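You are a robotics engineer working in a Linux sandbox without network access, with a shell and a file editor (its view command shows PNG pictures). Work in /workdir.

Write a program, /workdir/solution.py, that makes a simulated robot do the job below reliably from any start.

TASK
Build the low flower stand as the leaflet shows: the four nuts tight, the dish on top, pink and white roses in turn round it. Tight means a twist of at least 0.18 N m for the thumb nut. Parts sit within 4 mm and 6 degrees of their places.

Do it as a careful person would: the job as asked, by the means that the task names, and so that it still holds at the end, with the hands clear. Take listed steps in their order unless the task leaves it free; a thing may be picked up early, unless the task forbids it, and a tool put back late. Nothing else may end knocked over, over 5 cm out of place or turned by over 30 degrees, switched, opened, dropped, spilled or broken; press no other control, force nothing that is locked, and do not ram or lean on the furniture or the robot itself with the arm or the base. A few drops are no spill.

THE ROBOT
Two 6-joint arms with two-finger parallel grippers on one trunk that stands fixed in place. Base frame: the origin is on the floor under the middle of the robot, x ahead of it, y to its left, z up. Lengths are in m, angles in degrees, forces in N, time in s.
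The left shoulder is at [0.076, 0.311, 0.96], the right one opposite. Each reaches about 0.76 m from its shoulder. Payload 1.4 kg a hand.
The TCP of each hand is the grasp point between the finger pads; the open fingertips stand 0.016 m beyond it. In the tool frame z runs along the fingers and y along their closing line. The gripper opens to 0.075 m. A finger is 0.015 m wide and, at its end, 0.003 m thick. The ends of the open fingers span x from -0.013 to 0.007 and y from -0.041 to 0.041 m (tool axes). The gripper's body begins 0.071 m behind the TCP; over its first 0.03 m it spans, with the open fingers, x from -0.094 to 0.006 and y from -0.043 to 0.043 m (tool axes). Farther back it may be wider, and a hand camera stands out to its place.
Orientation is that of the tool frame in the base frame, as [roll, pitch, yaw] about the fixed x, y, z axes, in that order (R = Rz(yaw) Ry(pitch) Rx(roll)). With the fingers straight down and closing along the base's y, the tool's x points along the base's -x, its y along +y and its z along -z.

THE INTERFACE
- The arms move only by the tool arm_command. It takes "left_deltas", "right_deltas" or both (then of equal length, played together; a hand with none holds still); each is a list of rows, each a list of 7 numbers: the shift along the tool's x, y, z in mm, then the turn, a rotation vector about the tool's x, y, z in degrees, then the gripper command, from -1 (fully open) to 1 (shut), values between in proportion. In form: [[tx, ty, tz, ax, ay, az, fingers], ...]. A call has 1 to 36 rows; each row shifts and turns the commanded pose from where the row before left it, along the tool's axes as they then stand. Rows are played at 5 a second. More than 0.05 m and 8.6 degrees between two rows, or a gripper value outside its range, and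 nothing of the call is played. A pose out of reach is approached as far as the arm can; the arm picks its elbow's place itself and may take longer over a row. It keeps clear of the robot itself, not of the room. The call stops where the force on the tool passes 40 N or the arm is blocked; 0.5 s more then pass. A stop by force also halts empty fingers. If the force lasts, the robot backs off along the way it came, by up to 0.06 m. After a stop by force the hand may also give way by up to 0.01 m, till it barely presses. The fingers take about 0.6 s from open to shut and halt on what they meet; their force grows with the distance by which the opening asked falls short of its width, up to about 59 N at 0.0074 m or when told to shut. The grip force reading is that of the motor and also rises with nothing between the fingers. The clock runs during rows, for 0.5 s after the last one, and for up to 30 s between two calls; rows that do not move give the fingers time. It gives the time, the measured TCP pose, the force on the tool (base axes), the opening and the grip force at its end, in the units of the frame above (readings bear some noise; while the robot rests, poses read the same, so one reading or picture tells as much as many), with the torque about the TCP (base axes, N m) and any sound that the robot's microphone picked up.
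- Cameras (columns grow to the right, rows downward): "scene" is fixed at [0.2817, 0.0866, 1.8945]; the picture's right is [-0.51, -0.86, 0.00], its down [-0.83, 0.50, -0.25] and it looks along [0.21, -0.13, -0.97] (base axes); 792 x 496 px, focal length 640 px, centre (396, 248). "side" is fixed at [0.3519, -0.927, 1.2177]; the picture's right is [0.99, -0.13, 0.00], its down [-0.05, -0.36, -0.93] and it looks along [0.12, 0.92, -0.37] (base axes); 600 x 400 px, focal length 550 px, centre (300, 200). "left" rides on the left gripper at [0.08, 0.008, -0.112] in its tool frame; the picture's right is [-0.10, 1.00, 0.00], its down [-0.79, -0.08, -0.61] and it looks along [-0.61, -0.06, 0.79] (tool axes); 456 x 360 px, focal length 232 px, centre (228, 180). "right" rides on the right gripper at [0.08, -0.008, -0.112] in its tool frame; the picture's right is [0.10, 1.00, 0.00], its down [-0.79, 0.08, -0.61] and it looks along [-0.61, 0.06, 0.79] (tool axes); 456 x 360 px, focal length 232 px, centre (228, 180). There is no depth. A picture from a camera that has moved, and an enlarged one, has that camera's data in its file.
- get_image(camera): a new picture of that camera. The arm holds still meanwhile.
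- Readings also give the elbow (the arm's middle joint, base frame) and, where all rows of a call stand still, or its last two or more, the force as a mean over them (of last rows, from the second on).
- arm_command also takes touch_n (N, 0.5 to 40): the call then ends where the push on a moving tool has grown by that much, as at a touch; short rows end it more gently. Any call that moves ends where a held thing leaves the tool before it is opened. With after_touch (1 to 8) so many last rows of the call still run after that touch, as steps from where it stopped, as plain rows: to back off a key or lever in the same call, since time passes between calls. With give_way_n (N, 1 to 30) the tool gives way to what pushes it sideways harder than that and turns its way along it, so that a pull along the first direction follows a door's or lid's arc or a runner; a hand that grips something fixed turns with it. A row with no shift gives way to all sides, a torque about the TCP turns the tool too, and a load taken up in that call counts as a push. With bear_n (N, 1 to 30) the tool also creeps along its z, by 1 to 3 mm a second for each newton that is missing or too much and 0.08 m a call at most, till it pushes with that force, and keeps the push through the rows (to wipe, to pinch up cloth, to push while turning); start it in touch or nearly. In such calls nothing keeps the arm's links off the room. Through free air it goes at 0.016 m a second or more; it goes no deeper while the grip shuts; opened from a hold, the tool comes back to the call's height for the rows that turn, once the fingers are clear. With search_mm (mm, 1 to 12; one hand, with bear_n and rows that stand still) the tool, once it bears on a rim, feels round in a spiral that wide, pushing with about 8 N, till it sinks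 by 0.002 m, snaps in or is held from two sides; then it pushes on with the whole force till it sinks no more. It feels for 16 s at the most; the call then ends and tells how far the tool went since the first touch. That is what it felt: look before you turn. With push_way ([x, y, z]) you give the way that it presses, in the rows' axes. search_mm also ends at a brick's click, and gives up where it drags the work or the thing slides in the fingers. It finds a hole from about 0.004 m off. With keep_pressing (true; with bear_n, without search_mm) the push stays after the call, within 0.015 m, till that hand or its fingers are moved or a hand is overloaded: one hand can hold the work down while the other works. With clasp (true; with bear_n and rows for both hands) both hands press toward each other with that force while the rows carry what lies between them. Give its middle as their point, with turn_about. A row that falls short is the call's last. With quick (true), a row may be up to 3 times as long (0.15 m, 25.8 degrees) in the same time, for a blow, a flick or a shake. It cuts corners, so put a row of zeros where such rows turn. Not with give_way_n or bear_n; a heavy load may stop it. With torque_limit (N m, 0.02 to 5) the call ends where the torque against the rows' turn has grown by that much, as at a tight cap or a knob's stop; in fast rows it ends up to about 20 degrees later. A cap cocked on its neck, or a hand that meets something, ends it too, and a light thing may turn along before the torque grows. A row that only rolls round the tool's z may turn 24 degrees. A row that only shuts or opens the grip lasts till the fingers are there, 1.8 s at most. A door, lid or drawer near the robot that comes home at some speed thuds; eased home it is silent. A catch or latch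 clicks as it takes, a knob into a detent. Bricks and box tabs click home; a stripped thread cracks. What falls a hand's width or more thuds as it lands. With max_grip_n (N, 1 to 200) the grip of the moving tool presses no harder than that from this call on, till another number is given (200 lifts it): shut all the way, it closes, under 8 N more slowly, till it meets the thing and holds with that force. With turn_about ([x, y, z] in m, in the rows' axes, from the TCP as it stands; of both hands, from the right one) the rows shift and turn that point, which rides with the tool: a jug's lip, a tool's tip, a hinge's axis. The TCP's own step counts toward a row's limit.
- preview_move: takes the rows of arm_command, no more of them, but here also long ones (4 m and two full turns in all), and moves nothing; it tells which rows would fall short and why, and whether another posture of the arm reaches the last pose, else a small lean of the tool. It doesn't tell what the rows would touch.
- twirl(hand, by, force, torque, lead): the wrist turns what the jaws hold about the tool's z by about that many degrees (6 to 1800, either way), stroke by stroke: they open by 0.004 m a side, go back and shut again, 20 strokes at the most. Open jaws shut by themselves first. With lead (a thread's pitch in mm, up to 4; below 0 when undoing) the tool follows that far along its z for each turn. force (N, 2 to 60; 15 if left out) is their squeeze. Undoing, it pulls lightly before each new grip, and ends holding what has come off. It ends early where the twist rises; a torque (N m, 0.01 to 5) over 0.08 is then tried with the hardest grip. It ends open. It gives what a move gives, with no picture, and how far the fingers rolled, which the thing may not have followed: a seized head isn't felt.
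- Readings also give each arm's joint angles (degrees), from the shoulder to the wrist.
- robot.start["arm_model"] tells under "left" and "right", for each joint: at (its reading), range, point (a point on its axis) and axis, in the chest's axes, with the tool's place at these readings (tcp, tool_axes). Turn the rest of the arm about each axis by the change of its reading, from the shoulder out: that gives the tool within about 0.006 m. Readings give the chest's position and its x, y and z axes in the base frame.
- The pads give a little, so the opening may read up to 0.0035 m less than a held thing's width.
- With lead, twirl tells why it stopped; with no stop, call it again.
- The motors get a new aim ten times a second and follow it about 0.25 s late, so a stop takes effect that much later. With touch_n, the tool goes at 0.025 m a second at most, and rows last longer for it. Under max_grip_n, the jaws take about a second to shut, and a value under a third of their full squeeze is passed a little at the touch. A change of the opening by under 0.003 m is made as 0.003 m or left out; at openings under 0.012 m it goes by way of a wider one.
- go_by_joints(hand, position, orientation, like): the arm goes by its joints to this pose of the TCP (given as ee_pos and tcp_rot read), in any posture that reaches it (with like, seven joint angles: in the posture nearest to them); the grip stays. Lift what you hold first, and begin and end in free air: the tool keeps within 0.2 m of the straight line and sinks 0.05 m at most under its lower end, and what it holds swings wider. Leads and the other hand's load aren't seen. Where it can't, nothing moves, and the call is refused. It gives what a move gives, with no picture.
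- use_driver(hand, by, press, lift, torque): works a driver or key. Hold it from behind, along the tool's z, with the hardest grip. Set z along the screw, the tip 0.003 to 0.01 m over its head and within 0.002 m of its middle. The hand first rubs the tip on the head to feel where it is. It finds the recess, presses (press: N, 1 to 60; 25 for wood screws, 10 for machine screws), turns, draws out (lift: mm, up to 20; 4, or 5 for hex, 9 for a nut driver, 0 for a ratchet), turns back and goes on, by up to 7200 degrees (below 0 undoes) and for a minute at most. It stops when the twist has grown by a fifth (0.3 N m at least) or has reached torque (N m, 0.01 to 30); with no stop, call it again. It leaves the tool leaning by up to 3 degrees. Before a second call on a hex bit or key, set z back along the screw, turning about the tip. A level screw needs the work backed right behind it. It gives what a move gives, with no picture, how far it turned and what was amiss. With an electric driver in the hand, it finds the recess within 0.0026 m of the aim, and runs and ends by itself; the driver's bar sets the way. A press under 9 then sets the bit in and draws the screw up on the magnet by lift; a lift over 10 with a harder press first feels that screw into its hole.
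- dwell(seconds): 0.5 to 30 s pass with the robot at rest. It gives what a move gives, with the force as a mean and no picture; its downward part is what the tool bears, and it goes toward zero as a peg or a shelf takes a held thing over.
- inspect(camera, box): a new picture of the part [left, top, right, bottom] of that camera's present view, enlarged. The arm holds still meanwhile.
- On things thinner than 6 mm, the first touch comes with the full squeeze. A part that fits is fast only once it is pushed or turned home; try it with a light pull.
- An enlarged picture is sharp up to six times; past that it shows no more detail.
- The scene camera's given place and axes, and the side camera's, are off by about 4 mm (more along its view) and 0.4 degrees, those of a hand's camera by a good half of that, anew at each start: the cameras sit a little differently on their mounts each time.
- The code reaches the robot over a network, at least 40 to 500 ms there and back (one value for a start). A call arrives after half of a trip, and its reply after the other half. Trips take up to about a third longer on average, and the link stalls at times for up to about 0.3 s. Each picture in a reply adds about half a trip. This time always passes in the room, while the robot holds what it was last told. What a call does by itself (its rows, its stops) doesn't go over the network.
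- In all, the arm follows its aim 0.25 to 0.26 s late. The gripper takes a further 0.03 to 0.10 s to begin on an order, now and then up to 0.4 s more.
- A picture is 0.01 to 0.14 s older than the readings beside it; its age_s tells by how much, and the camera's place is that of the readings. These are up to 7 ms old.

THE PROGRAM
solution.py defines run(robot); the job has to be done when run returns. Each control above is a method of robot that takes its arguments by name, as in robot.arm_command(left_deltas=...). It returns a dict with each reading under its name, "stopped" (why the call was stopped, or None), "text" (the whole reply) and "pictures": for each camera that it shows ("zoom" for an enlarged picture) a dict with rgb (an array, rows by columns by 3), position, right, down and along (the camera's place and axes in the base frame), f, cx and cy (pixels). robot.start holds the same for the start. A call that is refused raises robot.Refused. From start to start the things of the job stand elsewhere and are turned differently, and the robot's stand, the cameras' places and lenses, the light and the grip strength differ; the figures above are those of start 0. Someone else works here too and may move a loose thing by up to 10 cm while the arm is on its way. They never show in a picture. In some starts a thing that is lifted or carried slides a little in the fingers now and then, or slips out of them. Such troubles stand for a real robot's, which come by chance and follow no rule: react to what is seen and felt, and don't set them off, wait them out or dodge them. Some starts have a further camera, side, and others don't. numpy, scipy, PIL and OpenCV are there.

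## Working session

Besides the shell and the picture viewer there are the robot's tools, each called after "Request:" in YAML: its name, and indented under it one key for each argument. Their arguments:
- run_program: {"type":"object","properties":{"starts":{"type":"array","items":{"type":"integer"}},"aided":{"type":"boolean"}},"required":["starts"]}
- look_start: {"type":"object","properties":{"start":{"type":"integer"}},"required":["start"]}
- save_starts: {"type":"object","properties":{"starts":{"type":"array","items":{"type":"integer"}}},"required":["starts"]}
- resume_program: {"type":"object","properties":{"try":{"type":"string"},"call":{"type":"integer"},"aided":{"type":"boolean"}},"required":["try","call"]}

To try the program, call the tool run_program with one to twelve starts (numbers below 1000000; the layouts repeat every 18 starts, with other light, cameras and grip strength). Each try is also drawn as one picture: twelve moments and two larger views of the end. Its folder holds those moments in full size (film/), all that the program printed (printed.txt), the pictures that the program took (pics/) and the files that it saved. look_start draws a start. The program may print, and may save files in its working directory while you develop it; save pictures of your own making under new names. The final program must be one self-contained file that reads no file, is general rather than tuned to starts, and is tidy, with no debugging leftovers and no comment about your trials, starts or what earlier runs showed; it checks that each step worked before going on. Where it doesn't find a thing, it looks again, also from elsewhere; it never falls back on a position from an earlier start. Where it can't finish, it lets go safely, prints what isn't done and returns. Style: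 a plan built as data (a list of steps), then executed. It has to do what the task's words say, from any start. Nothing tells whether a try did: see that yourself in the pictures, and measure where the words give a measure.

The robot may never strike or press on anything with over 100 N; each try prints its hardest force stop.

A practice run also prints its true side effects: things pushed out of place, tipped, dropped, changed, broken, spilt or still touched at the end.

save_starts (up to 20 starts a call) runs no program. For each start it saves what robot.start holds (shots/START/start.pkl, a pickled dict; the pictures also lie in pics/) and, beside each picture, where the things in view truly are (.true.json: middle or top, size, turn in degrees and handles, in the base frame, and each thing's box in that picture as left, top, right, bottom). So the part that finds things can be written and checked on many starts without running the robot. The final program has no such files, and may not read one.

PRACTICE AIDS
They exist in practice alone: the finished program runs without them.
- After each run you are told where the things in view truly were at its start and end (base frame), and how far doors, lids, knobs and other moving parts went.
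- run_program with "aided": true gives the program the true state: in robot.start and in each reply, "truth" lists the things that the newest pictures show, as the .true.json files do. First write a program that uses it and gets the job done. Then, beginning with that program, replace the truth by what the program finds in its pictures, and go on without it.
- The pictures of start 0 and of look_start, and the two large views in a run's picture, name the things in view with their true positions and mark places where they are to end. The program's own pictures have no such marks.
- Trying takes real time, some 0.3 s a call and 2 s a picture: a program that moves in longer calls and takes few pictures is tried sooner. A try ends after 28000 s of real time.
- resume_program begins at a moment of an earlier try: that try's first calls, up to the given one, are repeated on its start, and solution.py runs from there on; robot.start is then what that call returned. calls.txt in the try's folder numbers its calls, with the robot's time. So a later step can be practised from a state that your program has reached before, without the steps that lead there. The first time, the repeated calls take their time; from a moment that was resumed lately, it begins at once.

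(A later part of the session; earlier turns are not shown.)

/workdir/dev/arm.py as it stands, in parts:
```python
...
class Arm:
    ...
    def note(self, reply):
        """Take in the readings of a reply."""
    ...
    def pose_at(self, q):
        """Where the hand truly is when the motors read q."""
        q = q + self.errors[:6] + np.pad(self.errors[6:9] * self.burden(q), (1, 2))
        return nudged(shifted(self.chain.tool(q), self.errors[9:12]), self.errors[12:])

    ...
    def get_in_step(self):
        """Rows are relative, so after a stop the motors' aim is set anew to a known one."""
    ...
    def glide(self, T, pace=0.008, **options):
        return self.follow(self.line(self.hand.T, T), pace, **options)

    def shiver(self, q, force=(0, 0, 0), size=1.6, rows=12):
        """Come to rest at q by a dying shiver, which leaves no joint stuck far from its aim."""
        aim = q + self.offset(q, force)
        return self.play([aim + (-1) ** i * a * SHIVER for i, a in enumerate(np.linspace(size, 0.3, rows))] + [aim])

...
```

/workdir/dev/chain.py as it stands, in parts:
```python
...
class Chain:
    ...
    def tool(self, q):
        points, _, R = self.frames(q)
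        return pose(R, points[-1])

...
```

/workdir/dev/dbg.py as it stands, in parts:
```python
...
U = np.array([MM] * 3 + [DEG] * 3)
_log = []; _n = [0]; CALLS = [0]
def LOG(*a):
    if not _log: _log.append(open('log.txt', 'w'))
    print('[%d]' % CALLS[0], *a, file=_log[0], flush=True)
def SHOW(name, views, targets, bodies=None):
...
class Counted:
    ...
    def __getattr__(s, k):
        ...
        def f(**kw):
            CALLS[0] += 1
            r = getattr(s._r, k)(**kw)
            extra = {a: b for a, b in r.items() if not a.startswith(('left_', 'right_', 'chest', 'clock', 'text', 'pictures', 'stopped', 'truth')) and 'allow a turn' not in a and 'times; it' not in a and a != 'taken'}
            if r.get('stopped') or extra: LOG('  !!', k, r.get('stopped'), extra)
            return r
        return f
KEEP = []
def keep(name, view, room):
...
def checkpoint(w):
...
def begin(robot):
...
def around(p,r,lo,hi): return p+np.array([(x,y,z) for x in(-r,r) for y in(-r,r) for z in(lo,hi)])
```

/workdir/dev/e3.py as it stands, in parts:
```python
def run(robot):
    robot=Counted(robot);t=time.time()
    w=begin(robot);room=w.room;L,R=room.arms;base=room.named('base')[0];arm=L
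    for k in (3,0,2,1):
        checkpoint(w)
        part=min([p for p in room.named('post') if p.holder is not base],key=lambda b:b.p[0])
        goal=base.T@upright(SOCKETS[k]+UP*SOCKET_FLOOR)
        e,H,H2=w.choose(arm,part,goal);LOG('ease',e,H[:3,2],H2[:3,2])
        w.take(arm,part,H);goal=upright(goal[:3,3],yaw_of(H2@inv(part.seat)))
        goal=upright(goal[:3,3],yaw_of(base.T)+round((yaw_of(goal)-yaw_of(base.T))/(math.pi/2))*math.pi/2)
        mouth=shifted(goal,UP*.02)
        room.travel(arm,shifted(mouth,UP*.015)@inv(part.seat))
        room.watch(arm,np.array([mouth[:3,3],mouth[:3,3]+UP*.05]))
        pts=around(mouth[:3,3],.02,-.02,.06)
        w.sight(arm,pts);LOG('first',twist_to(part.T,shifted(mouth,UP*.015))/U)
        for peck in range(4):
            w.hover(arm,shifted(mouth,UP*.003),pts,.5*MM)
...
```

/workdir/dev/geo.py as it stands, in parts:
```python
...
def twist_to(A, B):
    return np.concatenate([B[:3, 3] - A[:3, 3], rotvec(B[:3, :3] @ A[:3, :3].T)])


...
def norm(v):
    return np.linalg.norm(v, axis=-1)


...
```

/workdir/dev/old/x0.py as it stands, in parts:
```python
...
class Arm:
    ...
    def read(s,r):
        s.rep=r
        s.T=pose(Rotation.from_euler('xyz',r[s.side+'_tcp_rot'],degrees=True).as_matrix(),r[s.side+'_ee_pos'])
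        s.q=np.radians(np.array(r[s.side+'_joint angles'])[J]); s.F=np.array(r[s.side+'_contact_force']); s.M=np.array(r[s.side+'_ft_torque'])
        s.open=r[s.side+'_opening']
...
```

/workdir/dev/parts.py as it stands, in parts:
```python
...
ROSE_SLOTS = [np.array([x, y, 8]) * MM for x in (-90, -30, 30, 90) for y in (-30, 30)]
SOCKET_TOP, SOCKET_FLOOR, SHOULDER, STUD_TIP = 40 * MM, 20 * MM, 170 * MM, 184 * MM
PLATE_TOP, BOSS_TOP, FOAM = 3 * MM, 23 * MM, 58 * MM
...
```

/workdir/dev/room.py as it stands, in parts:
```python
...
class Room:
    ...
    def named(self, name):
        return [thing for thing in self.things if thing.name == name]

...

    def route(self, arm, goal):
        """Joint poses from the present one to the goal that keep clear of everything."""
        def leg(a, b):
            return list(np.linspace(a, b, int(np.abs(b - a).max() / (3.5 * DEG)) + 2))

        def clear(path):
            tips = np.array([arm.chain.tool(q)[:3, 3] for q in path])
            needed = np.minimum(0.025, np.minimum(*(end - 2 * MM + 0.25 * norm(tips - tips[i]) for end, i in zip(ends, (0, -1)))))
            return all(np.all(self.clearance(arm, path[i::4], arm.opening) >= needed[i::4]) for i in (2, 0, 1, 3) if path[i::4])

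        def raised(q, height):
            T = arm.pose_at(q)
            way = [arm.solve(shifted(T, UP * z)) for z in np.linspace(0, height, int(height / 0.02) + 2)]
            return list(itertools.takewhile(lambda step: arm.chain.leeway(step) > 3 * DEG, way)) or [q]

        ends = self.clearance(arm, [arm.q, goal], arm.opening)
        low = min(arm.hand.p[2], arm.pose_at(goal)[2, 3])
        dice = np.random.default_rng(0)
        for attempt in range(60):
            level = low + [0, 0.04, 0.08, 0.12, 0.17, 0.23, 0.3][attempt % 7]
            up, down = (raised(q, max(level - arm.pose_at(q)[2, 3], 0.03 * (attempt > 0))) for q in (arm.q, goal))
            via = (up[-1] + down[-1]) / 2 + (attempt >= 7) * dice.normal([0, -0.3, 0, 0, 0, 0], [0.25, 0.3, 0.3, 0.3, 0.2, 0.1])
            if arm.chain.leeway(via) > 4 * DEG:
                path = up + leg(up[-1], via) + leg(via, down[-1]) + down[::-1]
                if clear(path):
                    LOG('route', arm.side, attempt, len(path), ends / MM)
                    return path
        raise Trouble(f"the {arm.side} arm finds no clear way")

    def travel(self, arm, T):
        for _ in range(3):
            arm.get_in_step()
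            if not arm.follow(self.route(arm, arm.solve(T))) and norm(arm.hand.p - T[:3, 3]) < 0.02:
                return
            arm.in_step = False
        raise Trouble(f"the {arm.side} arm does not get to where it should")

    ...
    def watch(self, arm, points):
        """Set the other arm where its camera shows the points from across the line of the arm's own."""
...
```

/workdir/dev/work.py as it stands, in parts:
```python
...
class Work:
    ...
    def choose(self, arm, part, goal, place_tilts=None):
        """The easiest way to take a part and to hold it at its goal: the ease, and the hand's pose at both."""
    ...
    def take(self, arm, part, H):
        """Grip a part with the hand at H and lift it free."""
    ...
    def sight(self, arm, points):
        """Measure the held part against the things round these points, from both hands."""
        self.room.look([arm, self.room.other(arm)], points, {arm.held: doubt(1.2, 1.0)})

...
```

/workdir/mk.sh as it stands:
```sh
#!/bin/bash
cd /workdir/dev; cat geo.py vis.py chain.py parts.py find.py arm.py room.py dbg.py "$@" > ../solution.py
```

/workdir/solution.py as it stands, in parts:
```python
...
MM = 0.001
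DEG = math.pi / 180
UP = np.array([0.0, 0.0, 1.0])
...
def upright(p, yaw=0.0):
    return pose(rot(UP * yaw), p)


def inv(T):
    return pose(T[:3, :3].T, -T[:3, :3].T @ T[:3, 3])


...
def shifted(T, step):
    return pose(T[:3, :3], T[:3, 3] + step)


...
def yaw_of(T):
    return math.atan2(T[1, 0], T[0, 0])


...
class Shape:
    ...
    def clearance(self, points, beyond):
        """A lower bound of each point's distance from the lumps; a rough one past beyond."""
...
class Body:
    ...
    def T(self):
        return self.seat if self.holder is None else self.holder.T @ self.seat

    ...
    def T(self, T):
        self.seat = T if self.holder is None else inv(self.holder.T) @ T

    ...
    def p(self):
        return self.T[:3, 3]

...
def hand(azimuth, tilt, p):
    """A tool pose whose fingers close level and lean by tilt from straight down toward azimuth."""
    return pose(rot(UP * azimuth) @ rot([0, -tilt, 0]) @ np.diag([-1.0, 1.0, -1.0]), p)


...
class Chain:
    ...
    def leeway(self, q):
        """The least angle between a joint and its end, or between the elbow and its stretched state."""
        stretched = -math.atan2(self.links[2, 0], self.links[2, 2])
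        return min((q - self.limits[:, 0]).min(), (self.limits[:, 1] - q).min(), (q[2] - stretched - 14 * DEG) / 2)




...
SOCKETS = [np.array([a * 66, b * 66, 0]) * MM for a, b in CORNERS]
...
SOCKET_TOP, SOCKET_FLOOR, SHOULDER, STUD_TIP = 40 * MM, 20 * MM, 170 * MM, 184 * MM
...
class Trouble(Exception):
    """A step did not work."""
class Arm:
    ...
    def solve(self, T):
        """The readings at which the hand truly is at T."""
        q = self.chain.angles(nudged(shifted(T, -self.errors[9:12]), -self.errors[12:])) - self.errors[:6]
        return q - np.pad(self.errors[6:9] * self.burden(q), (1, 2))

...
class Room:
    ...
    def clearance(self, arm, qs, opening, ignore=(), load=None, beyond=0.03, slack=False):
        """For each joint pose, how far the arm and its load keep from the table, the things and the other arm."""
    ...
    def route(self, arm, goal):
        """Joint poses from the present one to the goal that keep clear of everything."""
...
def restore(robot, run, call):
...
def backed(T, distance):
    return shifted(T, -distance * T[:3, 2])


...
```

```bash
cd /workdir; grep -v settle runs/015*/log.txt | cut -c1-300 | tail -n 12; tail -n 6 runs/015*/calls.txt; cat runs/015*/printed.txt | head
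```

```text
[23] CHECKPOINT
[23] ease 1.0893707307711729 [ 0.87 -0.22 -0.44] [ 0.9   0.01 -0.44]
[23] route left 1 27 [30. 30.]
[25] lock left 596 515 [-5.71  1.22  0.66  0.4   0.23  0.13]
[25] look [('post', [(108, 100)], array([-0.46,  0.29, -0.  ,  0.03, -0.19,  0.21]))]
[26] glide miss [ 1.58 -0.36  2.62 -0.05 -0.26  0.13]
[27] lock left 633 541 [-0.49  0.01 -0.36 -0.08  0.18 -0.11]
[27] look [('post', [(113, 102)], array([ 0.71, -0.25, -0.  ,  0.07,  0.39, -0.36]))]
[28] glide miss [ 1.37 -0.47  1.26  0.04 -0.03 -0.14]
[32] shut 0.0115 35.8 [-0.17 -0.21  0.1   0.11  0.07 -0.05]
[33] lift miss [-0.37 -0.28 -2.23  0.02  0.09 -0.02] 0.0115
[33] route left 9 59 [18.21 30.  ]
31 69.4 s arm_command
32 72.0 s arm_command
33 75.2 s arm_command
34 83.4 s arm_command
35 85.5 s arm_command
36 86.6 s go_by_joints
Traceback (most recent call last):
  File "solution.py", line 1252, in run
    room.travel(arm,shifted(mouth,UP*.015)@inv(part.seat))
    ~~~~~~~~~~~^^^^^^^^^^^^^^^^^^^^^^^^^^^^^^^^^^^^^^^^^^^
  File "solution.py", line 1019, in travel
    if not arm.follow(self.route(arm, arm.solve(T))) and norm(arm.hand.p - T[:3, 3]) < 0.02:
```

View /workdir/runs/015_start0/film.png

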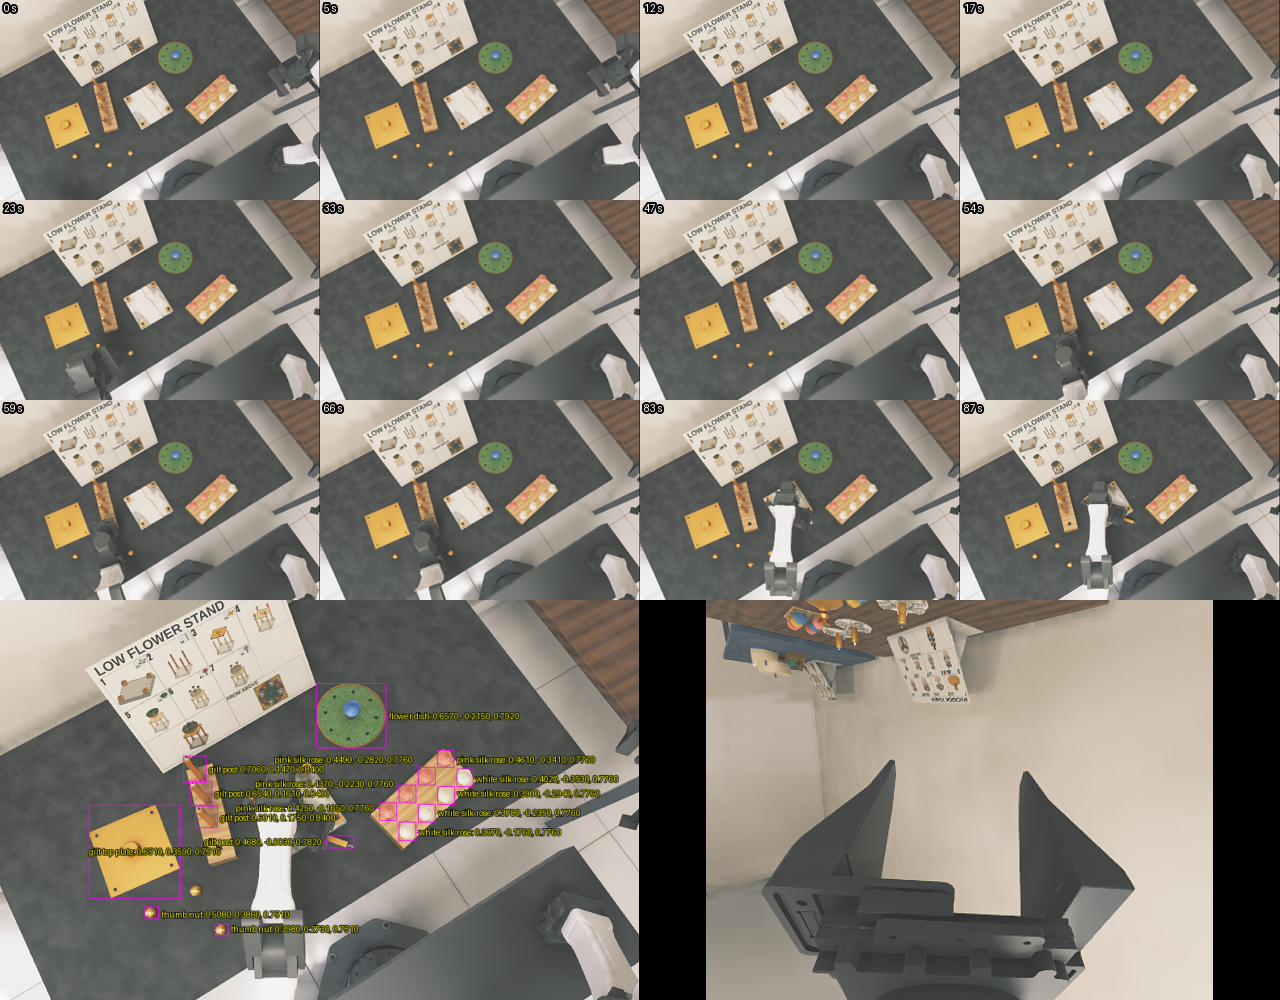

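```bash
cd /workdir; export OMP_NUM_THREADS=1; cat > /tmp/t.py <<'E'
import runpy,os
os.chdir('/tmp')
g=runpy.run_path('/workdir/solution.py'); globals().update(g)
w=restore(None,'015',23);room=w.room;L,R=room.arms;base=room.named('base')[0]
part=min(room.named('post'),key=lambda b:b.p[0]);goal=base.T@upright(SOCKETS[3]+UP*SOCKET_FLOOR)
e,H,H2=w.choose(L,part,goal);seat=inv(H)@part.T
for name,X in (('wrong',H2@inv(seat)),('right',H2@seat)):
    G=upright(goal[:3,3],yaw_of(base.T)+round((yaw_of(X)-yaw_of(base.T))/(math.pi/2))*math.pi/2)
    q=L.solve(shifted(G,UP*.035)@inv(seat));print(name,q/DEG,L.chain.leeway(q)/DEG)
E
python3 /tmp/t.py
sed -i 's/yaw_of(H2@inv(part.seat))/yaw_of(H2@part.seat)/' dev/e3.py
python3 - <<'E'
s=open('/workdir/dev/room.py').read()
s=s.replace('''    def travel(self, arm, T):
''','''    def travel(self, arm, T):
        if arm.chain.leeway(arm.solve(T)) < 0:
            raise Trouble(f"the {arm.side} arm does not reach there")
''')
open('/workdir/dev/room.py','w').write(s)
E
./mk.sh work.py e3.py
```

```text
wrong [-28.13  86.47 -76.24 143.75 -25.35 168.01] -55.75217948177636
right [-41.2   61.07 -32.45   6.9   36.01 -19.79] 14.889760391738353
```

Request:
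run_program:
  starts: [0]

```text
start 0: the program crashed; ended at 313 s after 132 calls; force stops 0; side effects: none; picture: runs/016_start0/film.png
truly, at the start (base frame, m): gilt post middle [0.706, 0.147, 0.84], turned -105.0 degrees; gilt post middle [0.654, 0.161, 0.84], turned -105.0 degrees; gilt post middle [0.601, 0.175, 0.84], turned -105.0 degrees; gilt post middle [0.549, 0.188, 0.84], turned -105.0 degrees; gilt top plate middle [0.651, 0.359, 0.751], turned -97.0 degrees; flower dish middle [0.657, -0.215, 0.792], turned -105.0 degrees; pink silk rose middle [0.425, -0.165, 0.776], turned -79.0 degrees; white silk rose middle [0.367, -0.176, 0.776], turned -79.0 degrees; pink silk rose middle [0.437, -0.223, 0.776], turned -79.0 degrees; white silk rose middle [0.378, -0.235, 0.776], turned -79.0 degrees; pink silk rose middle [0.449, -0.282, 0.776], turned -79.0 degrees; white silk rose middle [0.39, -0.294, 0.776], turned -79.0 degrees; pink silk rose middle [0.461, -0.341, 0.776], turned -79.0 degrees; white silk rose middle [0.402, -0.353, 0.776], turned -79.0 degrees; thumb nut middle [0.398, 0.273, 0.751], turned -77.0 degrees; thumb nut middle [0.508, 0.386, 0.751], turned -116.0 degrees
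truly, at the end (base frame, m): gilt post middle [0.706, 0.147, 0.84], turned -105.0 degrees; gilt post middle [0.654, 0.161, 0.84], turned -105.0 degrees; gilt post middle [0.601, 0.175, 0.84], turned -105.0 degrees; gilt post middle [0.606, -0.066, 0.836], turned -91.0 degrees; gilt top plate middle [0.651, 0.359, 0.751], turned -97.0 degrees; flower dish middle [0.657, -0.215, 0.792], turned -105.0 degrees; pink silk rose middle [0.425, -0.165, 0.776], turned -79.0 degrees; white silk rose middle [0.367, -0.176, 0.776], turned -79.0 degrees; pink silk rose middle [0.437, -0.223, 0.776], turned -79.0 degrees; white silk rose middle [0.378, -0.235, 0.776], turned -79.0 degrees; pink silk rose middle [0.449, -0.282, 0.776], turned -79.0 degrees; white silk rose middle [0.39, -0.294, 0.776], turned -79.0 degrees; pink silk rose middle [0.461, -0.341, 0.776], turned -79.0 degrees; white silk rose middle [0.402, -0.353, 0.776], turned -79.0 degrees; thumb nut middle [0.398, 0.273, 0.751], turned -77.0 degrees; thumb nut middle [0.508, 0.386, 0.751], turned -116.0 degrees
Traceback (most recent call last):
  File "solution.py", line 1251, in run
    w.take(arm,part,H);goal=upright(goal[:3,3],yaw_of(H2@part.seat))
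    ~~~~~~^^^^^^^^^^^^
  File "solution.py", line 1210, in take
    room.travel(arm, backed(H, 0.05))
    ~~~~~~~~~~~^^^^^^^^^^^^^^^^^^^^^^
  File "solution.py", line 1021, in travel
    if not arm.follow(self.route(arm, arm.solve(T))) and norm(arm.hand.p - T[:3, 3]) < 0.02:
                      ~~~~~~~~~~^^^^^^^^^^^^^^^^^^^
  File "solution.py", line 1014, in route
    raise Trouble(f"the {arm.side} arm finds no clear way")
<run_path>.Trouble: the left arm finds no clear way
```

```bash
cd /workdir; grep -v -e settle -e lock -e route -e find runs/016*/log.txt | cut -c1-200 | tail -n +14 | head -n 70
```

```text
[38] first [ 4.49  1.15 -0.46 -0.15  0.45  0.84]
[44] look [('post', [(79, 72), (80, 74)], array([-0.25,  0.04,  1.16,  0.  ,  0.04, -0.06]))]
[44] hover [ 0.58  2.24 -0.91  0.02  0.07  0.13] [-0.08 -0.11  0.29 -0.36  0.08 -0.  ]
[50] look [('post', [(81, 63), (80, 67)], array([-0.38, -0.05, -0.38, -0.03,  0.19,  0.01]))]
[50] hover [ 0.54 -1.29  1.62 -0.03 -0.34 -0.08] [-0.05 -0.23  0.1  -0.18  0.1   0.06]
[55] look [('post', [(80, 63), (78, 71)], array([ 0.06,  0.03, -0.56,  0.03, -0.  ,  0.08]))]
[55] hover [-0.6  -1.52  1.06 -0.08  0.03 -0.01] [-0.08 -0.14 -0.06 -0.26  0.15 -0.04]
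[61] look [('post', [(78, 68), (79, 72)], array([-0.12,  0.05,  0.6 ,  0.05,  0.04,  0.02]))]
[61] hover [-0.39 -0.03 -1.3   0.06 -0.03  0.03] [-0.06  0.07 -0.06 -0.29  0.27 -0.  ]
[62] down [ 0.73 -0.53 -1.19 -0.12 -0.05  0.09] [-0.7   1.3   0.9   0.04  0.1   0.  ]
[63] shiver [ 1.72 -2.35 -0.4  -0.52 -0.51 -0.01] [ 0.2  -0.7   1.5   0.04  0.03 -0.01]
[70] look [('post', [(80, 67), (80, 69)], array([-0.11, -0.04,  0.04, -0.04,  0.09, -0.07]))]
[70] hover [ 0.87 -0.24  1.29 -0.05 -0.14  0.1 ] [-0.03 -0.25 -0.01 -0.22  0.18 -0.08]
[75] look [('post', [(80, 69), (80, 72)], array([ 0.05,  0.04, -0.57,  0.02, -0.04, -0.01]))]
[75] hover [-0.07  0.62 -0.05  0.13  0.08  0.02] [-0.05 -0.13 -0.12 -0.12  0.17 -0.06]
[78] look [('post', [(80, 67), (80, 75)], array([-0.03,  0.01, -0.02,  0.02, -0.04,  0.02]))]
[78] hover [-0.24 -0.28 -0.29  0.01  0.16 -0.09] [-0.05 -0.1  -0.22 -0.01  0.14 -0.05]
[79] down [-0.23 -0.02 -0.29 -0.11 -0.14  0.12] [0.4  0.2  0.8  0.01 0.02 0.  ]
[80] shiver [ 0.02 -0.44 -0.19 -0.2  -0.03 -0.06] [ 0.3  -0.6  -0.8   0.02  0.03  0.04]
[87] look [('post', [(77, 67), (79, 72)], array([ 0.03, -0.  ,  0.59,  0.03, -0.03,  0.06]))]
[87] hover [-1.15  0.3  -1.21  0.13  0.26 -0.01] [-0.03 -0.23 -0.31  0.06  0.24 -0.  ]
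[93] look [('post', [(76, 65), (78, 71)], array([ 0.02,  0.02,  0.01, -0.01,  0.01,  0.03]))]
[93] hover [ 0.23  0.34 -3.32  0.12  0.09 -0.06] [-0.05  0.36 -0.67 -0.09  0.27 -0.06]
[99] look [('post', [(78, 71), (80, 70)], array([ 0.11, -0.06,  0.47, -0.07,  0.01, -0.05]))]
[99] hover [ 1.16  0.36  0.87  0.05 -0.2   0.15] [-0.11  0.49 -0.89  0.28  0.34 -0.02]
[105] look [('post', [(79, 67), (78, 74)], array([-0.04,  0.04, -0.04,  0.07, -0.02, -0.01]))]
[105] hover [ 0.74 -0.25 -0.89 -0.23 -0.16 -0.03] [-0.06  0.57 -0.99 -0.02  0.33  0.03]
[111] look [('post', [(79, 66), (80, 68)], array([-0.13,  0.02, -0.38,  0.03, -0.04,  0.04]))]
[111] hover [-0.66 -0.66 -0.01 -0.1   0.19 -0.03] [-0.01  0.74 -1.2   0.35  0.35 -0.04]
[114] look [('post', [(79, 67), (80, 70)], array([ 0.15, -0.02, -0.08, -0.04,  0.04, -0.05]))]
[114] hover [-0.25  0.15  0.43  0.15  0.06 -0.  ] [ 0.    0.78 -1.2   0.47  0.33  0.02]
[115] down [-0.13  0.17 -4.39 -0.21 -0.13 -0.07] [-1.7   1.6  -0.6   0.02 -0.02  0.02]
[116] shiver [ 0.36  0.86 -4.8  -0.17 -0.12  0.13] [-0.7  -0.2  -0.8   0.01 -0.02  0.01]
[118] deeper 12 [  0.25   1.17 -12.61  -0.08  -0.     0.12] [ 2.   -1.1  -0.8   0.01  0.   -0.03]
[120] deeper 20 [ -0.22   0.16 -19.72   0.01   0.02   0.01] [-0.8  -0.3  -1.    0.01  0.   -0.04]
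[122] deeper 26 [  0.45   1.05 -26.06  -0.14  -0.16   0.06] [ 1.3  -1.1  -0.9  -0.04 -0.02  0.  ]
[123] press 3 [ -0.96   0.99 -30.84  -0.39   0.36  -0.28] [ 1.7  -1.6   0.8  -0.02 -0.12 -0.02]
[124] press 8 [ -2.45   1.27 -38.77  -0.65   0.67  -0.71] [ 1.3  -1.3   6.4   0.05 -0.07  0.06]
[125] press 14 [  0.24   1.08 -36.89  -0.65  -0.31  -0.5 ] [-0.5  -0.6   1.3   0.05  0.14  0.02]
[126]   !! arm_command None {'stops so far': 1}
[128] look [('post', [(43, 41), (47, 45)], array([ 0.24,  0.25, -0.  ,  0.16,  0.12,  0.07]))]
[128] seen [ -0.14   0.12 -35.83  -0.19   0.01  -0.56]
[129]   !! arm_command None {'stops so far': 1}
[130]   !! arm_command None {'stops so far': 1}
[131] look [('post', [(114, 111)], array([-0.21,  0.06, -0.28, -0.17, -0.09,  0.19]))]
[131] end [  0.04   0.51 -35.94  -0.37  -0.07  -0.27]
[131] 459.0441982746124
[131] CHECKPOINT
[131] ease 1.151112900372894 [ 0.85 -0.22 -0.48] [ 0.87  0.01 -0.48]
[132]   !! go_by_joints None {'stops so far': 1}
```

```bash
cd /workdir; export OMP_NUM_THREADS=1; cat > /tmp/t.py <<'E'
import runpy,os
os.chdir('/tmp')
g=runpy.run_path('/workdir/solution.py'); globals().update(g)
w=restore(None,'016',131);room=w.room;L,R=room.arms;base=room.named('base')[0]
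part=min([p for p in room.named('post') if p.holder is not base],key=lambda b:b.p[0]);goal=base.T@upright(SOCKETS[0]+UP*SOCKET_FLOOR)
t=time.time();e,H,H2=w.choose(L,part,goal);print(time.time()-t)
q=L.solve(backed(H,.05))
print(L.q/DEG,q/DEG,L.hand.p,H[:3,3],R.hand.p)
for b in room.things+[R.hand,R.links]:
    c=room.clearance(L,[L.q,q],L.opening,[x for x in room.things+[R.hand,R.links] if x is not b])
    if c.min()<.03: print(b.name,b.p,c/MM)
t=time.time()
try: room.route(L,q)
except Trouble as e: print(e)
print(time.time()-t)
E
python3 /tmp/t.py; ls -la --time-style=full-iso runs/016*/d0*.jpg | awk '{print $7,$9}' | sed -n '1,30p' | cut -c1-8,19- | tr '\n' ' '; sed -n '38,64p' runs/016*/calls.txt | tr '\n' ';'
```

```text
0.0830380916595459
[-43.57  56.21 -16.77  -1.72  36.69 -22.04] [-12.01  30.51  28.51 -27.71  -2.77   2.24] [ 0.56 -0.07  0.84] [0.59 0.17 0.83] [ 0.55 -0.23  0.87]
post [ 0.6  -0.07  0.74] [24.84 30.  ]
post [0.6  0.17 0.75] [30.   24.49]
the left arm finds no clear way
0.8849740028381348
05:39:41 runs/016_start0/d001_fingers.jpg 05:39:47 runs/016_start0/d002_fingers.jpg 05:39:59 runs/016_start0/d003_survey.jpg 05:40:41 runs/016_start0/d004_look.jpg 05:40:44 runs/016_start0/d005_look.jpg 05:41:39 runs/016_start0/d006_look.jpg 05:42:08 runs/016_start0/d007_look.jpg 05:42:37 runs/016_start0/d008_look.jpg 05:42:54 runs/016_start0/d009_look.jpg 05:43:17 runs/016_start0/d010_look.jpg 05:43:44 runs/016_start0/d011_look.jpg 05:43:58 runs/016_start0/d012_look.jpg 05:44:08 runs/016_start0/d013_look.jpg 05:44:43 runs/016_start0/d014_look.jpg 05:45:04 runs/016_start0/d015_look.jpg 05:45:26 runs/016_start0/d016_look.jpg 05:45:43 runs/016_start0/d017_look.jpg 05:46:06 runs/016_start0/d018_look.jpg 05:46:13 runs/016_start0/d019_look.jpg 05:47:06 runs/016_start0/d020_look.jpg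 05:47:13 runs/016_start0/d021_look.jpg 38 92.5 s inspect;39 94.8 s arm_command;40 98.2 s arm_command;41 101.6 s arm_command;42 105.1 s arm_command;43 105.3 s inspect;44 105.7 s inspect;45 109.8 s arm_command;46 113.3 s arm_command;47 116.6 s arm_command;48 120.0 s arm_command;49 120.2 s inspect;50 120.6 s inspect;51 124.8 s arm_command;52 128.1 s arm_command;53 131.5 s arm_command;54 131.8 s inspect;55 132.2 s inspect;56 136.3 s arm_command;57 139.7 s arm_command;58 143.1 s arm_command;59 146.4 s arm_command;60 146.7 s inspect;61 147.0 s inspect;62 149.6 s arm_command;63 152.9 s arm_command;64 154.1 s arm_command;
```

```bash
cd /workdir; ls runs | tr '\n' ' '; for d in runs/00[5-9]* runs/01[0-2]*; do echo $d $(stat -c '%y' $d/solution.py | cut -c12-19) $(stat -c '%y' $d/film.png | cut -c12-19) $(ls -tr $d/pics | head -1 | xargs -I{} stat -c '%y' $d/pics/{} | cut -c12-19) $(tail -n1 $d/calls.txt); done
```

```text
002_start3 003_start3 004_start0 005_start0 006_start0 007_start0 008_start0 009_start4 010_start1 011_start0 012_start3 013_start0 014_start0 015_start0 016_start0 runs/005_start0 04:24:17 00:00:00 00:00:00 60 66.3 s arm_command
runs/006_start0 04:27:49 00:00:00 00:00:00 168 192.9 s arm_command
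runs/007_start0 04:39:22 00:00:00 00:00:00 58 60.5 s arm_command
runs/008_start0 04:40:40 00:00:00 00:00:00 117 196.6 s arm_command
runs/009_start4 04:46:14 00:00:00 00:00:00 50 101.0 s dwell
runs/010_start1 05:00:44 00:00:00 00:00:00 31 60.0 s arm_command
runs/011_start0 05:03:46 00:00:00 00:00:00 140 349.9 s get_image
runs/012_start3 05:08:52 00:00:00 00:00:00 131 352.2 s get_image
```

```bash
cd /workdir; python3 - <<'E'
s=open('dev/room.py').read()
a=s.index('    def route(');b=s.index('    def travel(')
s=s[:a]+'''    def route(self, arm, goal):
        """Joint poses from the present one to the goal that keep clear of everything."""
        def leg(a, b):
            return list(np.linspace(a, b, int(np.abs(b - a).max() / (3.5 * DEG)) + 2))

        def clear(path):
            tips = np.array([arm.chain.tool(q)[:2, 3] for q in path])
            needed = np.min([end - 3 * MM + 0.2 * norm(tips - tips[i]) for end, i in zip(ends, (0, -1))], 0).clip(max=0.022)
            return all(np.all(self.clearance(arm, path[i::4], arm.opening) >= needed[i::4]) for i in (2, 0, 1, 3) if path[i::4])

        def drawn(q, height, back):
            T = arm.pose_at(q)
            step = UP * height - T[:3, 2] * back
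            way = [arm.solve(shifted(T, s * step)) for s in np.linspace(0, 1, int(norm(step) / 0.02) + 2)]
            return list(itertools.takewhile(lambda step: arm.chain.leeway(step) > 3 * DEG, way)) or [q]

        ends = self.clearance(arm, [arm.q, goal], arm.opening)
        low = min(arm.hand.p[2], arm.pose_at(goal)[2, 3])
        dice = np.random.default_rng(0)
        for attempt in range(98):
            level = low + [0, 0.04, 0.08, 0.12, 0.17, 0.23, 0.3][attempt // 2 % 7]
            backs = dice.choice([0, 0.04, 0.08], 2) if attempt >= 14 else [0.04 * (attempt % 2)] * 2
            up, down = (drawn(q, max(level - arm.pose_at(q)[2, 3], 0.02 * (attempt > 1)), back)
                        for q, back in zip((arm.q, goal), backs))
            via = (up[-1] + down[-1]) / 2 + (attempt >= 28) * dice.normal([0, -0.3, 0, 0, 0, 0], [0.25, 0.3, 0.3, 0.3, 0.2, 0.1])
            if arm.chain.leeway(via) > 0:
                path = up + leg(up[-1], via) + leg(via, down[-1]) + down[::-1]
                if (attempt < 28 or arm.chain.leeway(via) > 4 * DEG) and clear(path):
                    LOG('route', arm.side, attempt, len(path), ends / MM)
                    return path
        raise Trouble(f"the {arm.side} arm finds no clear way")

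'''+s[b:]
open('dev/room.py','w').write(s)
s=open('dev/parts.py').read()
s=s.replace("= 40 * MM, 20 * MM, 170","= 40 * MM, 4 * MM, 170")
open('dev/parts.py','w').write(s)
s=open('dev/dbg.py').read()
s=s.replace("print('[%d]' % CALLS[0], *a","print('[%d %.0f]' % (CALLS[0], CLOCK[0]), *a").replace("CALLS = [0]","CALLS = [0]; CLOCK = [0]")
s=s.replace("            extra = {","            CLOCK[0] = r.get('clock', CLOCK[0])\n            extra = {").replace("and a != 'taken'}","and a != 'taken' and a != 'stops so far'}\n            if r.get('stops so far', 0) != STOPS[0] and 'clock' in r: STOPS[0] = r.get('stops so far', 0); LOG('  text', k, r['text'][:300])")
s=s.replace("KEEP = []","KEEP = []; STOPS = [0]")
s=s.replace("def LOG(*a):","def WALL(): LOG('wall', time.strftime('%H:%M:%S'), time.process_time())\ndef LOG(*a):")
open('dev/dbg.py','w').write(s)
E
cat > dev/e4.py <<'E'
def run(robot):
    robot=Counted(robot);WALL()
    w=begin(robot);room=w.room;L,R=room.arms;base=room.named('base')[0];arm=L;WALL()
    k=0
    part=min([p for p in room.named('post') if p.holder is not base],key=lambda b:b.p[0])
    goal=base.T@upright(SOCKETS[k]+UP*SOCKET_FLOOR)
    e,H,H2=w.choose(arm,part,goal);LOG('ease',e,H[:3,2],H2[:3,2])
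    w.take(arm,part,H);goal=upright(goal[:3,3],yaw_of(H2@part.seat))
    goal=upright(goal[:3,3],yaw_of(base.T)+round((yaw_of(goal)-yaw_of(base.T))/(math.pi/2))*math.pi/2)
    mouth=shifted(goal,UP*.036)
    room.travel(arm,shifted(mouth,UP*.015)@inv(part.seat))
    room.watch(arm,np.array([mouth[:3,3],mouth[:3,3]+UP*.05]))
    pts=around(mouth[:3,3],.02,-.02,.06)
    w.sight(arm,pts);LOG('first',twist_to(part.T,shifted(mouth,UP*.015))/U)
    checkpoint(w);WALL()
    for off in ((1.5,0),(0,-1.5),(-1.5,1.5)):
        T=shifted(mouth,np.array([*off,1])*MM)@inv(part.seat)
        arm.glide(T,.005);arm.shiver(arm.solve(T));LOG('above',twist_to(mouth,part.T)/U)
        r=robot.arm_command(left_deltas=[[0]*6+[1]]*3,bear_n=6,search_mm=3,push_way=(arm.reading[:3,:3].T@-UP).tolist())
        arm.note(r);LOG('search',twist_to(mouth,part.T)/U,arm.wrench,r['text'][:400])
        arm.in_step=False;arm.get_in_step();LOG('sync',twist_to(mouth,part.T)/U)
        w.sight(arm,pts);LOG('seen',twist_to(mouth,part.T)/U)
        arm.glide(shifted(mouth,UP*.012)@inv(part.seat),.005);LOG('out',twist_to(mouth,part.T)/U)
    WALL()
E
./mk.sh work.py e4.py
```

```text
(no output)
```

Request:
run_program:
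  starts: [0,2,5]

```text
start 0: the program ran to its end; ended at 155 s after 59 calls; force stops 0; side effects: frame post is still touched; picture: runs/017_start0/film.png
truly, at the start (base frame, m): gilt post middle [0.706, 0.147, 0.84], turned -105.0 degrees; gilt post middle [0.654, 0.161, 0.84], turned -105.0 degrees; gilt post middle [0.601, 0.175, 0.84], turned -105.0 degrees; gilt post middle [0.549, 0.188, 0.84], turned -105.0 degrees; gilt top plate middle [0.651, 0.359, 0.751], turned -97.0 degrees; flower dish middle [0.657, -0.215, 0.792], turned -105.0 degrees; pink silk rose middle [0.425, -0.165, 0.776], turned -79.0 degrees; white silk rose middle [0.367, -0.176, 0.776], turned -79.0 degrees; pink silk rose middle [0.437, -0.223, 0.776], turned -79.0 degrees; white silk rose middle [0.378, -0.235, 0.776], turned -79.0 degrees; pink silk rose middle [0.449, -0.282, 0.776], turned -79.0 degrees; white silk rose middle [0.39, -0.294, 0.776], turned -79.0 degrees; pink silk rose middle [0.461, -0.341, 0.776], turned -79.0 degrees; white silk rose middle [0.402, -0.353, 0.776], turned -79.0 degrees; thumb nut middle [0.398, 0.273, 0.751], turned -77.0 degrees; thumb nut middle [0.508, 0.386, 0.751], turned -116.0 degrees
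truly, at the end (base frame, m): gilt post middle [0.706, 0.147, 0.84], turned -105.0 degrees; gilt post middle [0.654, 0.161, 0.84], turned -105.0 degrees; gilt post middle [0.601, 0.175, 0.84], turned -105.0 degrees; gilt post middle [0.606, 0.068, 0.882], turned -90.0 degrees; gilt top plate middle [0.651, 0.359, 0.751], turned -97.0 degrees; flower dish middle [0.657, -0.215, 0.792], turned -105.0 degrees; pink silk rose middle [0.425, -0.165, 0.776], turned -79.0 degrees; white silk rose middle [0.367, -0.176, 0.776], turned -79.0 degrees; pink silk rose middle [0.437, -0.223, 0.776], turned -79.0 degrees; white silk rose middle [0.378, -0.235, 0.776], turned -79.0 degrees; pink silk rose middle [0.449, -0.282, 0.776], turned -79.0 degrees; white silk rose middle [0.39, -0.294, 0.776], turned -79.0 degrees; pink silk rose middle [0.461, -0.341, 0.776], turned -79.0 degrees; white silk rose middle [0.402, -0.353, 0.776], turned -79.0 degrees; thumb nut middle [0.398, 0.273, 0.751], turned -77.0 degrees; thumb nut middle [0.508, 0.386, 0.751], turned -116.0 degrees

start 2: the program ran to its end; ended at 173 s after 58 calls; force stops 0; side effects: frame post is still touched; picture: runs/017_start2/film.png
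truly, at the start (base frame, m): gilt post middle [0.644, 0.158, 0.84], turned -98.0 degrees; gilt post middle [0.591, 0.165, 0.84], turned -98.0 degrees; gilt post middle [0.537, 0.173, 0.84], turned -98.0 degrees; gilt post middle [0.484, 0.18, 0.84], turned -98.0 degrees; gilt top plate middle [0.719, 0.33, 0.751], turned -77.0 degrees; flower dish middle [0.646, -0.225, 0.792], turned -105.0 degrees; pink silk rose middle [0.48, -0.153, 0.776], turned -91.0 degrees; white silk rose middle [0.42, -0.153, 0.776], turned -91.0 degrees; pink silk rose middle [0.479, -0.213, 0.776], turned -91.0 degrees; white silk rose middle [0.419, -0.213, 0.776], turned -91.0 degrees; pink silk rose middle [0.478, -0.273, 0.776], turned -91.0 degrees; white silk rose middle [0.418, -0.273, 0.776], turned -91.0 degrees; pink silk rose middle [0.478, -0.333, 0.776], turned -91.0 degrees; white silk rose middle [0.418, -0.333, 0.776], turned -91.0 degrees; thumb nut middle [0.367, 0.275, 0.751], turned -90.0 degrees; thumb nut middle [0.436, 0.386, 0.751], turned -100.0 degrees
truly, at the end (base frame, m): gilt post middle [0.644, 0.158, 0.84], turned -98.0 degrees; gilt post middle [0.591, 0.165, 0.84], turned -98.0 degrees; gilt post middle [0.537, 0.173, 0.84], turned -98.0 degrees; gilt post middle [0.605, 0.07, 0.89], turned -89.0 degrees; gilt top plate middle [0.719, 0.33, 0.751], turned -77.0 degrees; flower dish middle [0.646, -0.225, 0.792], turned -105.0 degrees; pink silk rose middle [0.48, -0.153, 0.776], turned -91.0 degrees; white silk rose middle [0.42, -0.153, 0.776], turned -91.0 degrees; pink silk rose middle [0.479, -0.213, 0.776], turned -91.0 degrees; white silk rose middle [0.419, -0.213, 0.776], turned -91.0 degrees; pink silk rose middle [0.478, -0.273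, 0.776], turned -91.0 degrees; white silk rose middle [0.418, -0.273, 0.776], turned -91.0 degrees; pink silk rose middle [0.478, -0.333, 0.776], turned -91.0 degrees; white silk rose middle [0.418, -0.333, 0.776], turned -91.0 degrees; thumb nut middle [0.367, 0.275, 0.751], turned -90.0 degrees; thumb nut middle [0.436, 0.386, 0.751], turned -100.0 degrees

start 5: the program ran to its end; ended at 143 s after 56 calls; force stops 0; side effects: frame post is still touched; picture: runs/017_start5/film.png
truly, at the start (base frame, m): gilt post middle [0.689, 0.189, 0.84], turned -90.0 degrees; gilt post middle [0.635, 0.188, 0.84], turned -90.0 degrees; gilt post middle [0.581, 0.188, 0.84], turned -90.0 degrees; gilt post middle [0.527, 0.187, 0.84], turned -90.0 degrees; gilt top plate middle [0.694, 0.347, 0.751], turned -77.0 degrees; flower dish middle [0.711, -0.245, 0.792], turned -102.0 degrees; pink silk rose middle [0.518, -0.159, 0.776], turned -108.0 degrees; white silk rose middle [0.461, -0.141, 0.776], turned -108.0 degrees; pink silk rose middle [0.5, -0.216, 0.776], turned -108.0 degrees; white silk rose middle [0.443, -0.198, 0.776], turned -108.0 degrees; pink silk rose middle [0.482, -0.273, 0.776], turned -108.0 degrees; white silk rose middle [0.425, -0.255, 0.776], turned -108.0 degrees; pink silk rose middle [0.464, -0.33, 0.776], turned -108.0 degrees; white silk rose middle [0.406, -0.312, 0.776], turned -108.0 degrees; thumb nut middle [0.404, 0.195, 0.751], turned -113.0 degrees; thumb nut middle [0.478, 0.38, 0.751], turned -85.0 degrees
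truly, at the end (base frame, m): gilt post middle [0.689, 0.189, 0.84], turned -90.0 degrees; gilt post middle [0.635, 0.188, 0.84], turned -90.0 degrees; gilt post middle [0.581, 0.188, 0.84], turned -90.0 degrees; gilt post middle [0.655, 0.066, 0.881], turned -90.0 degrees; gilt top plate middle [0.694, 0.347, 0.751], turned -77.0 degrees; flower dish middle [0.711, -0.245, 0.792], turned -102.0 degrees; pink silk rose middle [0.518, -0.159, 0.776], turned -108.0 degrees; white silk rose middle [0.461, -0.141, 0.776], turned -108.0 degrees; pink silk rose middle [0.5, -0.216, 0.776], turned -108.0 degrees; white silk rose middle [0.443, -0.198, 0.776], turned -108.0 degrees; pink silk rose middle [0.482, -0.273, 0.776], turned -108.0 degrees; white silk rose middle [0.425, -0.255, 0.776], turned -108.0 degrees; pink silk rose middle [0.464, -0.33, 0.776], turned -108.0 degrees; white silk rose middle [0.406, -0.312, 0.776], turned -108.0 degrees; thumb nut middle [0.404, 0.195, 0.751], turned -113.0 degrees; thumb nut middle [0.478, 0.38, 0.751], turned -85.0 degrees
```

```bash
cd /workdir; for d in runs/01[7-9]*; do echo $d; grep -e wall -e '!!' -e above -e search -e sync -e seen -e out -e text $d/log.txt | cut -c1-330; done
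```

```text
runs/017_start0
[0 0] wall 05:50:37 0.500190021
[1 1] route left 0 22 [30. 30.]
[4 7] route right 0 22 [30. 30.]
[13 11] route left 0 24 [30. 30.]
[15 23] route left 0 14 [30. 30.]
[17 26] route left 0 24 [30. 30.]
[18 32] route right 0 24 [30. 30.]
[20 37] route right 0 16 [30. 30.]
[22 41] route right 0 24 [30. 30.]
[23 47] wall 05:51:29 6.490076391
[23 47] route left 0 24 [30. 30.]
[33 74] route left 1 19 [17.93 15.99]
[34 77] route right 0 36 [30. 30.]
[38 87] wall 05:52:17 8.332570463
[40 93] above [ 2.87 -1.    4.01 -0.23 -0.35 -0.07]
[41 114]   !! arm_command None {'the left tool went since the first touch': [0.0011, -0.0008, -0.0005]}
[41 114] search [ 26.14 -11.51 -19.61  -3.2   -8.81   1.78] [-2.    0.9   5.3   0.03  0.    0.07] clock: 114.5
[42 116] sync [ 28.22 -10.93 -17.06  -3.3   -9.32   2.11]
[44 116] seen [ 23.59  -9.81 -17.27  -2.74  -7.32   2.19]
[45 121] out [-0.05 -0.11 12.1  -0.01  0.07 -0.17]
[47 126] above [ 0.69 -2.58  2.27 -0.15 -0.21 -0.14]
[48 132]   !! arm_command stopped in row 3 (left hand): it sank and bears again, or is held from two sides; the commanded pose is now the measured one {'the left tool went since the first touch': [0.0026, 0.0006, -0.0199]}
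[48 132] search [ 21.08  -9.89 -17.92  -2.29  -4.74   0.26] [ 0.7  -0.7  -0.2  -0.04 -0.06  0.04] clock: 132.2
[49 133] sync [ 21.61  -9.62 -17.49  -2.33  -4.85   0.27]
[51 133] seen [ 18.31  -9.53 -17.87  -2.21  -2.63  -0.42]
[52 138] out [-2.14  1.19 10.49  0.32  0.49  0.04]
[54 143] above [ 0.37  1.8   4.55 -0.2  -0.38 -0.01]
[55 149]   !! arm_command stopped in row 3 (left hand): it sank and bears again, or is held from two sides; the commanded pose is now the measured one {'the left tool went since the first touch': [0.0031, -0.0003, -0.0199]}
[55 149] search [ 18.77  -6.82 -16.64  -2.19  -4.93   0.37] [ 1.1   0.3  -0.4   0.    0.   -0.02] clock: 149.0
[56 150] sync [ 18.99  -6.96 -16.13  -2.23  -4.93   0.49]
[58 150] seen [ 19.29  -6.07 -17.48  -1.97  -4.89   0.25]
[59 155] out [ 0.27  0.86 12.48 -0.21  0.21  0.26]
[59 155] wall 05:54:04 10.804296034
runs/017_start2
[0 0] wall 05:50:36 0.470974198
[1 1] route left 0 26 [30. 30.]
[4 7] route right 0 22 [30. 30.]
[13 12] route left 0 24 [30. 30.]
[15 21] route left 0 14 [30. 30.]
[17 24] route left 0 22 [30. 30.]
[18 30] route right 0 24 [30. 30.]
[20 34] route right 0 16 [30. 30.]
[22 38] route right 0 24 [30. 30.]
[23 43] wall 05:51:24 6.790380801
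[23 43] route left 1 29 [30. 30.]
[33 69] route left 7 34 [18.41 15.99]
[34 74] route right 0 28 [30. 30.]
[37 82] wall 05:52:12 8.831810245
[39 87] above [ 3.18  0.24  2.75 -0.02 -0.2   0.02]
[40 108]   !! arm_command None {'the left tool went since the first touch': [0.0014, -0.0015, -0.0005]}
[40 108] search [ 26.25 -12.2  -20.87  -2.58  -8.61   1.21] [0.   0.5  5.5  0.1  0.07 0.01] clock: 108.4
[41 109] sync [ 28.46 -10.23 -18.79  -2.62  -8.92   1.73]
[43 109] seen [ 25.84  -9.49 -23.75  -1.87  -8.76   1.28]
[44 114] out [ 0.28 -0.01 12.4  -0.22 -0.19  0.16]
[46 118] above [ 1.43 -0.89  3.06 -0.02 -0.28  0.03]
[47 138]   !! arm_command None {'the left tool went since the first touch': [0.0025, -0.0005, -0.0009]}
[47 138] search [ 21.44 -10.7   -5.52  -4.44  -9.62   0.77] [-1.2   0.3   6.4   0.01  0.17  0.06] clock: 137.5
[48 138] sync [ 22.94 -11.46  -3.35  -4.66 -10.08   1.03]
[50 138] seen [ 25.19 -10.86  -3.18  -4.91 -10.09   0.91]
[51 143] out [-0.28  0.79 11.87  0.11  0.08 -0.04]
[53 147] above [-1.29  2.2   2.41  0.05 -0.22 -0.02]
[54 168]   !! arm_command None {'the left tool went since the first touch': [0.0005, 0.0012, -0.0027]}
[54 168] search [ 12.05  -5.17 -29.44  -5.21  -7.39  -0.19] [ 0.5  -0.9   4.4  -0.1   0.06 -0.01] clock: 167.7
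[55 168] sync [ 13.33  -6.21 -27.88  -5.53  -7.76  -0.2 ]
[57 168] seen [ 13.7   -8.35 -28.99  -6.03  -5.52  -0.8 ]
[58 173] out [ 0.26  2.37 13.13  0.21 -0.07  0.19]
[58 173] wall 05:54:42 10.995410315
runs/017_start5
[0 0] wall 05:50:36 0.422950947
[1 1] route left 0 28 [30. 30.]
[4 8] route right 0 22 [30. 30.]
[13 12] route left 0 24 [30. 30.]
[15 23] route left 0 16 [30. 30.]
[17 27] route left 0 24 [30. 30.]
[18 33] route right 0 22 [30. 30.]
[20 38] route right 0 14 [30. 30.]
[22 41] route right 0 24 [30. 30.]
[23 47] wall 05:51:27 6.457953326
[23 47] route left 1 31 [30. 30.]
[30 64] route left 1 24 [15.17 15.99]
[31 67] route right 0 32 [30. 30.]
[35 76] wall 05:52:05 8.19276545
[37 82] above [ 0.46  0.37  1.33  0.07  0.27 -0.27]
[38 103]   !! arm_command None {'the left tool went since the first touch': [0.0016, -0.0011, -0.0006]}
[38 103] search [ 25.27  -9.68 -22.84  -2.95  -7.8    0.39] [-0.3  -0.9   5.8   0.06  0.13 -0.01] clock: 103.4
[39 104] sync [ 26.71  -9.44 -19.95  -2.88  -8.21   0.67]
[41 104] seen [ 23.99  -8.14 -19.27  -2.74  -7.34   0.68]
[42 109] out [-1.51 -0.49  8.69 -0.01  0.36 -0.03]
[44 114] above [ 1.75 -2.32  1.46 -0.21 -0.15  0.13]
[45 121]   !! arm_command stopped in row 3 (left hand): it sank and bears again, or is held from two sides; the commanded pose is now the measured one {'the left tool went since the first touch': [0.0026, 0.0001, -0.02]}
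[45 121] search [ 22.15 -10.09 -19.45  -2.41  -5.63   0.45] [ 0.5   0.8  -1.3   0.03 -0.02  0.06] clock: 120.6
[46 122] sync [ 22.68  -9.6  -18.75  -2.48  -5.64   0.47]
[48 122] seen [ 18.99  -8.57 -20.26  -2.36  -2.65   0.3 ]
[49 126] out [-1.65  3.16  5.81  0.51  0.66  0.07]
[51 130] above [-1.58  2.23  0.75 -0.    0.04  0.09]
[52 138]   !! arm_command stopped in row 3 (left hand): it sank and bears again, or is held from two sides; the commanded pose is now the measured one {'the left tool went since the first touch': [0.0008, -0.0009, -0.0238]}
[52 138] search [  6.4   -0.54 -25.5   -0.3   -2.78   0.65] [-1.   -0.3   1.7   0.   -0.01 -0.04] clock: 138.2
[53 139] sync [  6.52  -0.25 -25.    -0.37  -2.78   0.66]
[55 139] seen [  5.43  -0.4  -25.27  -0.38  -3.16   0.63]
[56 143] out [-2.05  1.5   8.68  0.03  0.47  0.2 ]
[56 143] wall 05:53:47 10.236447766
```

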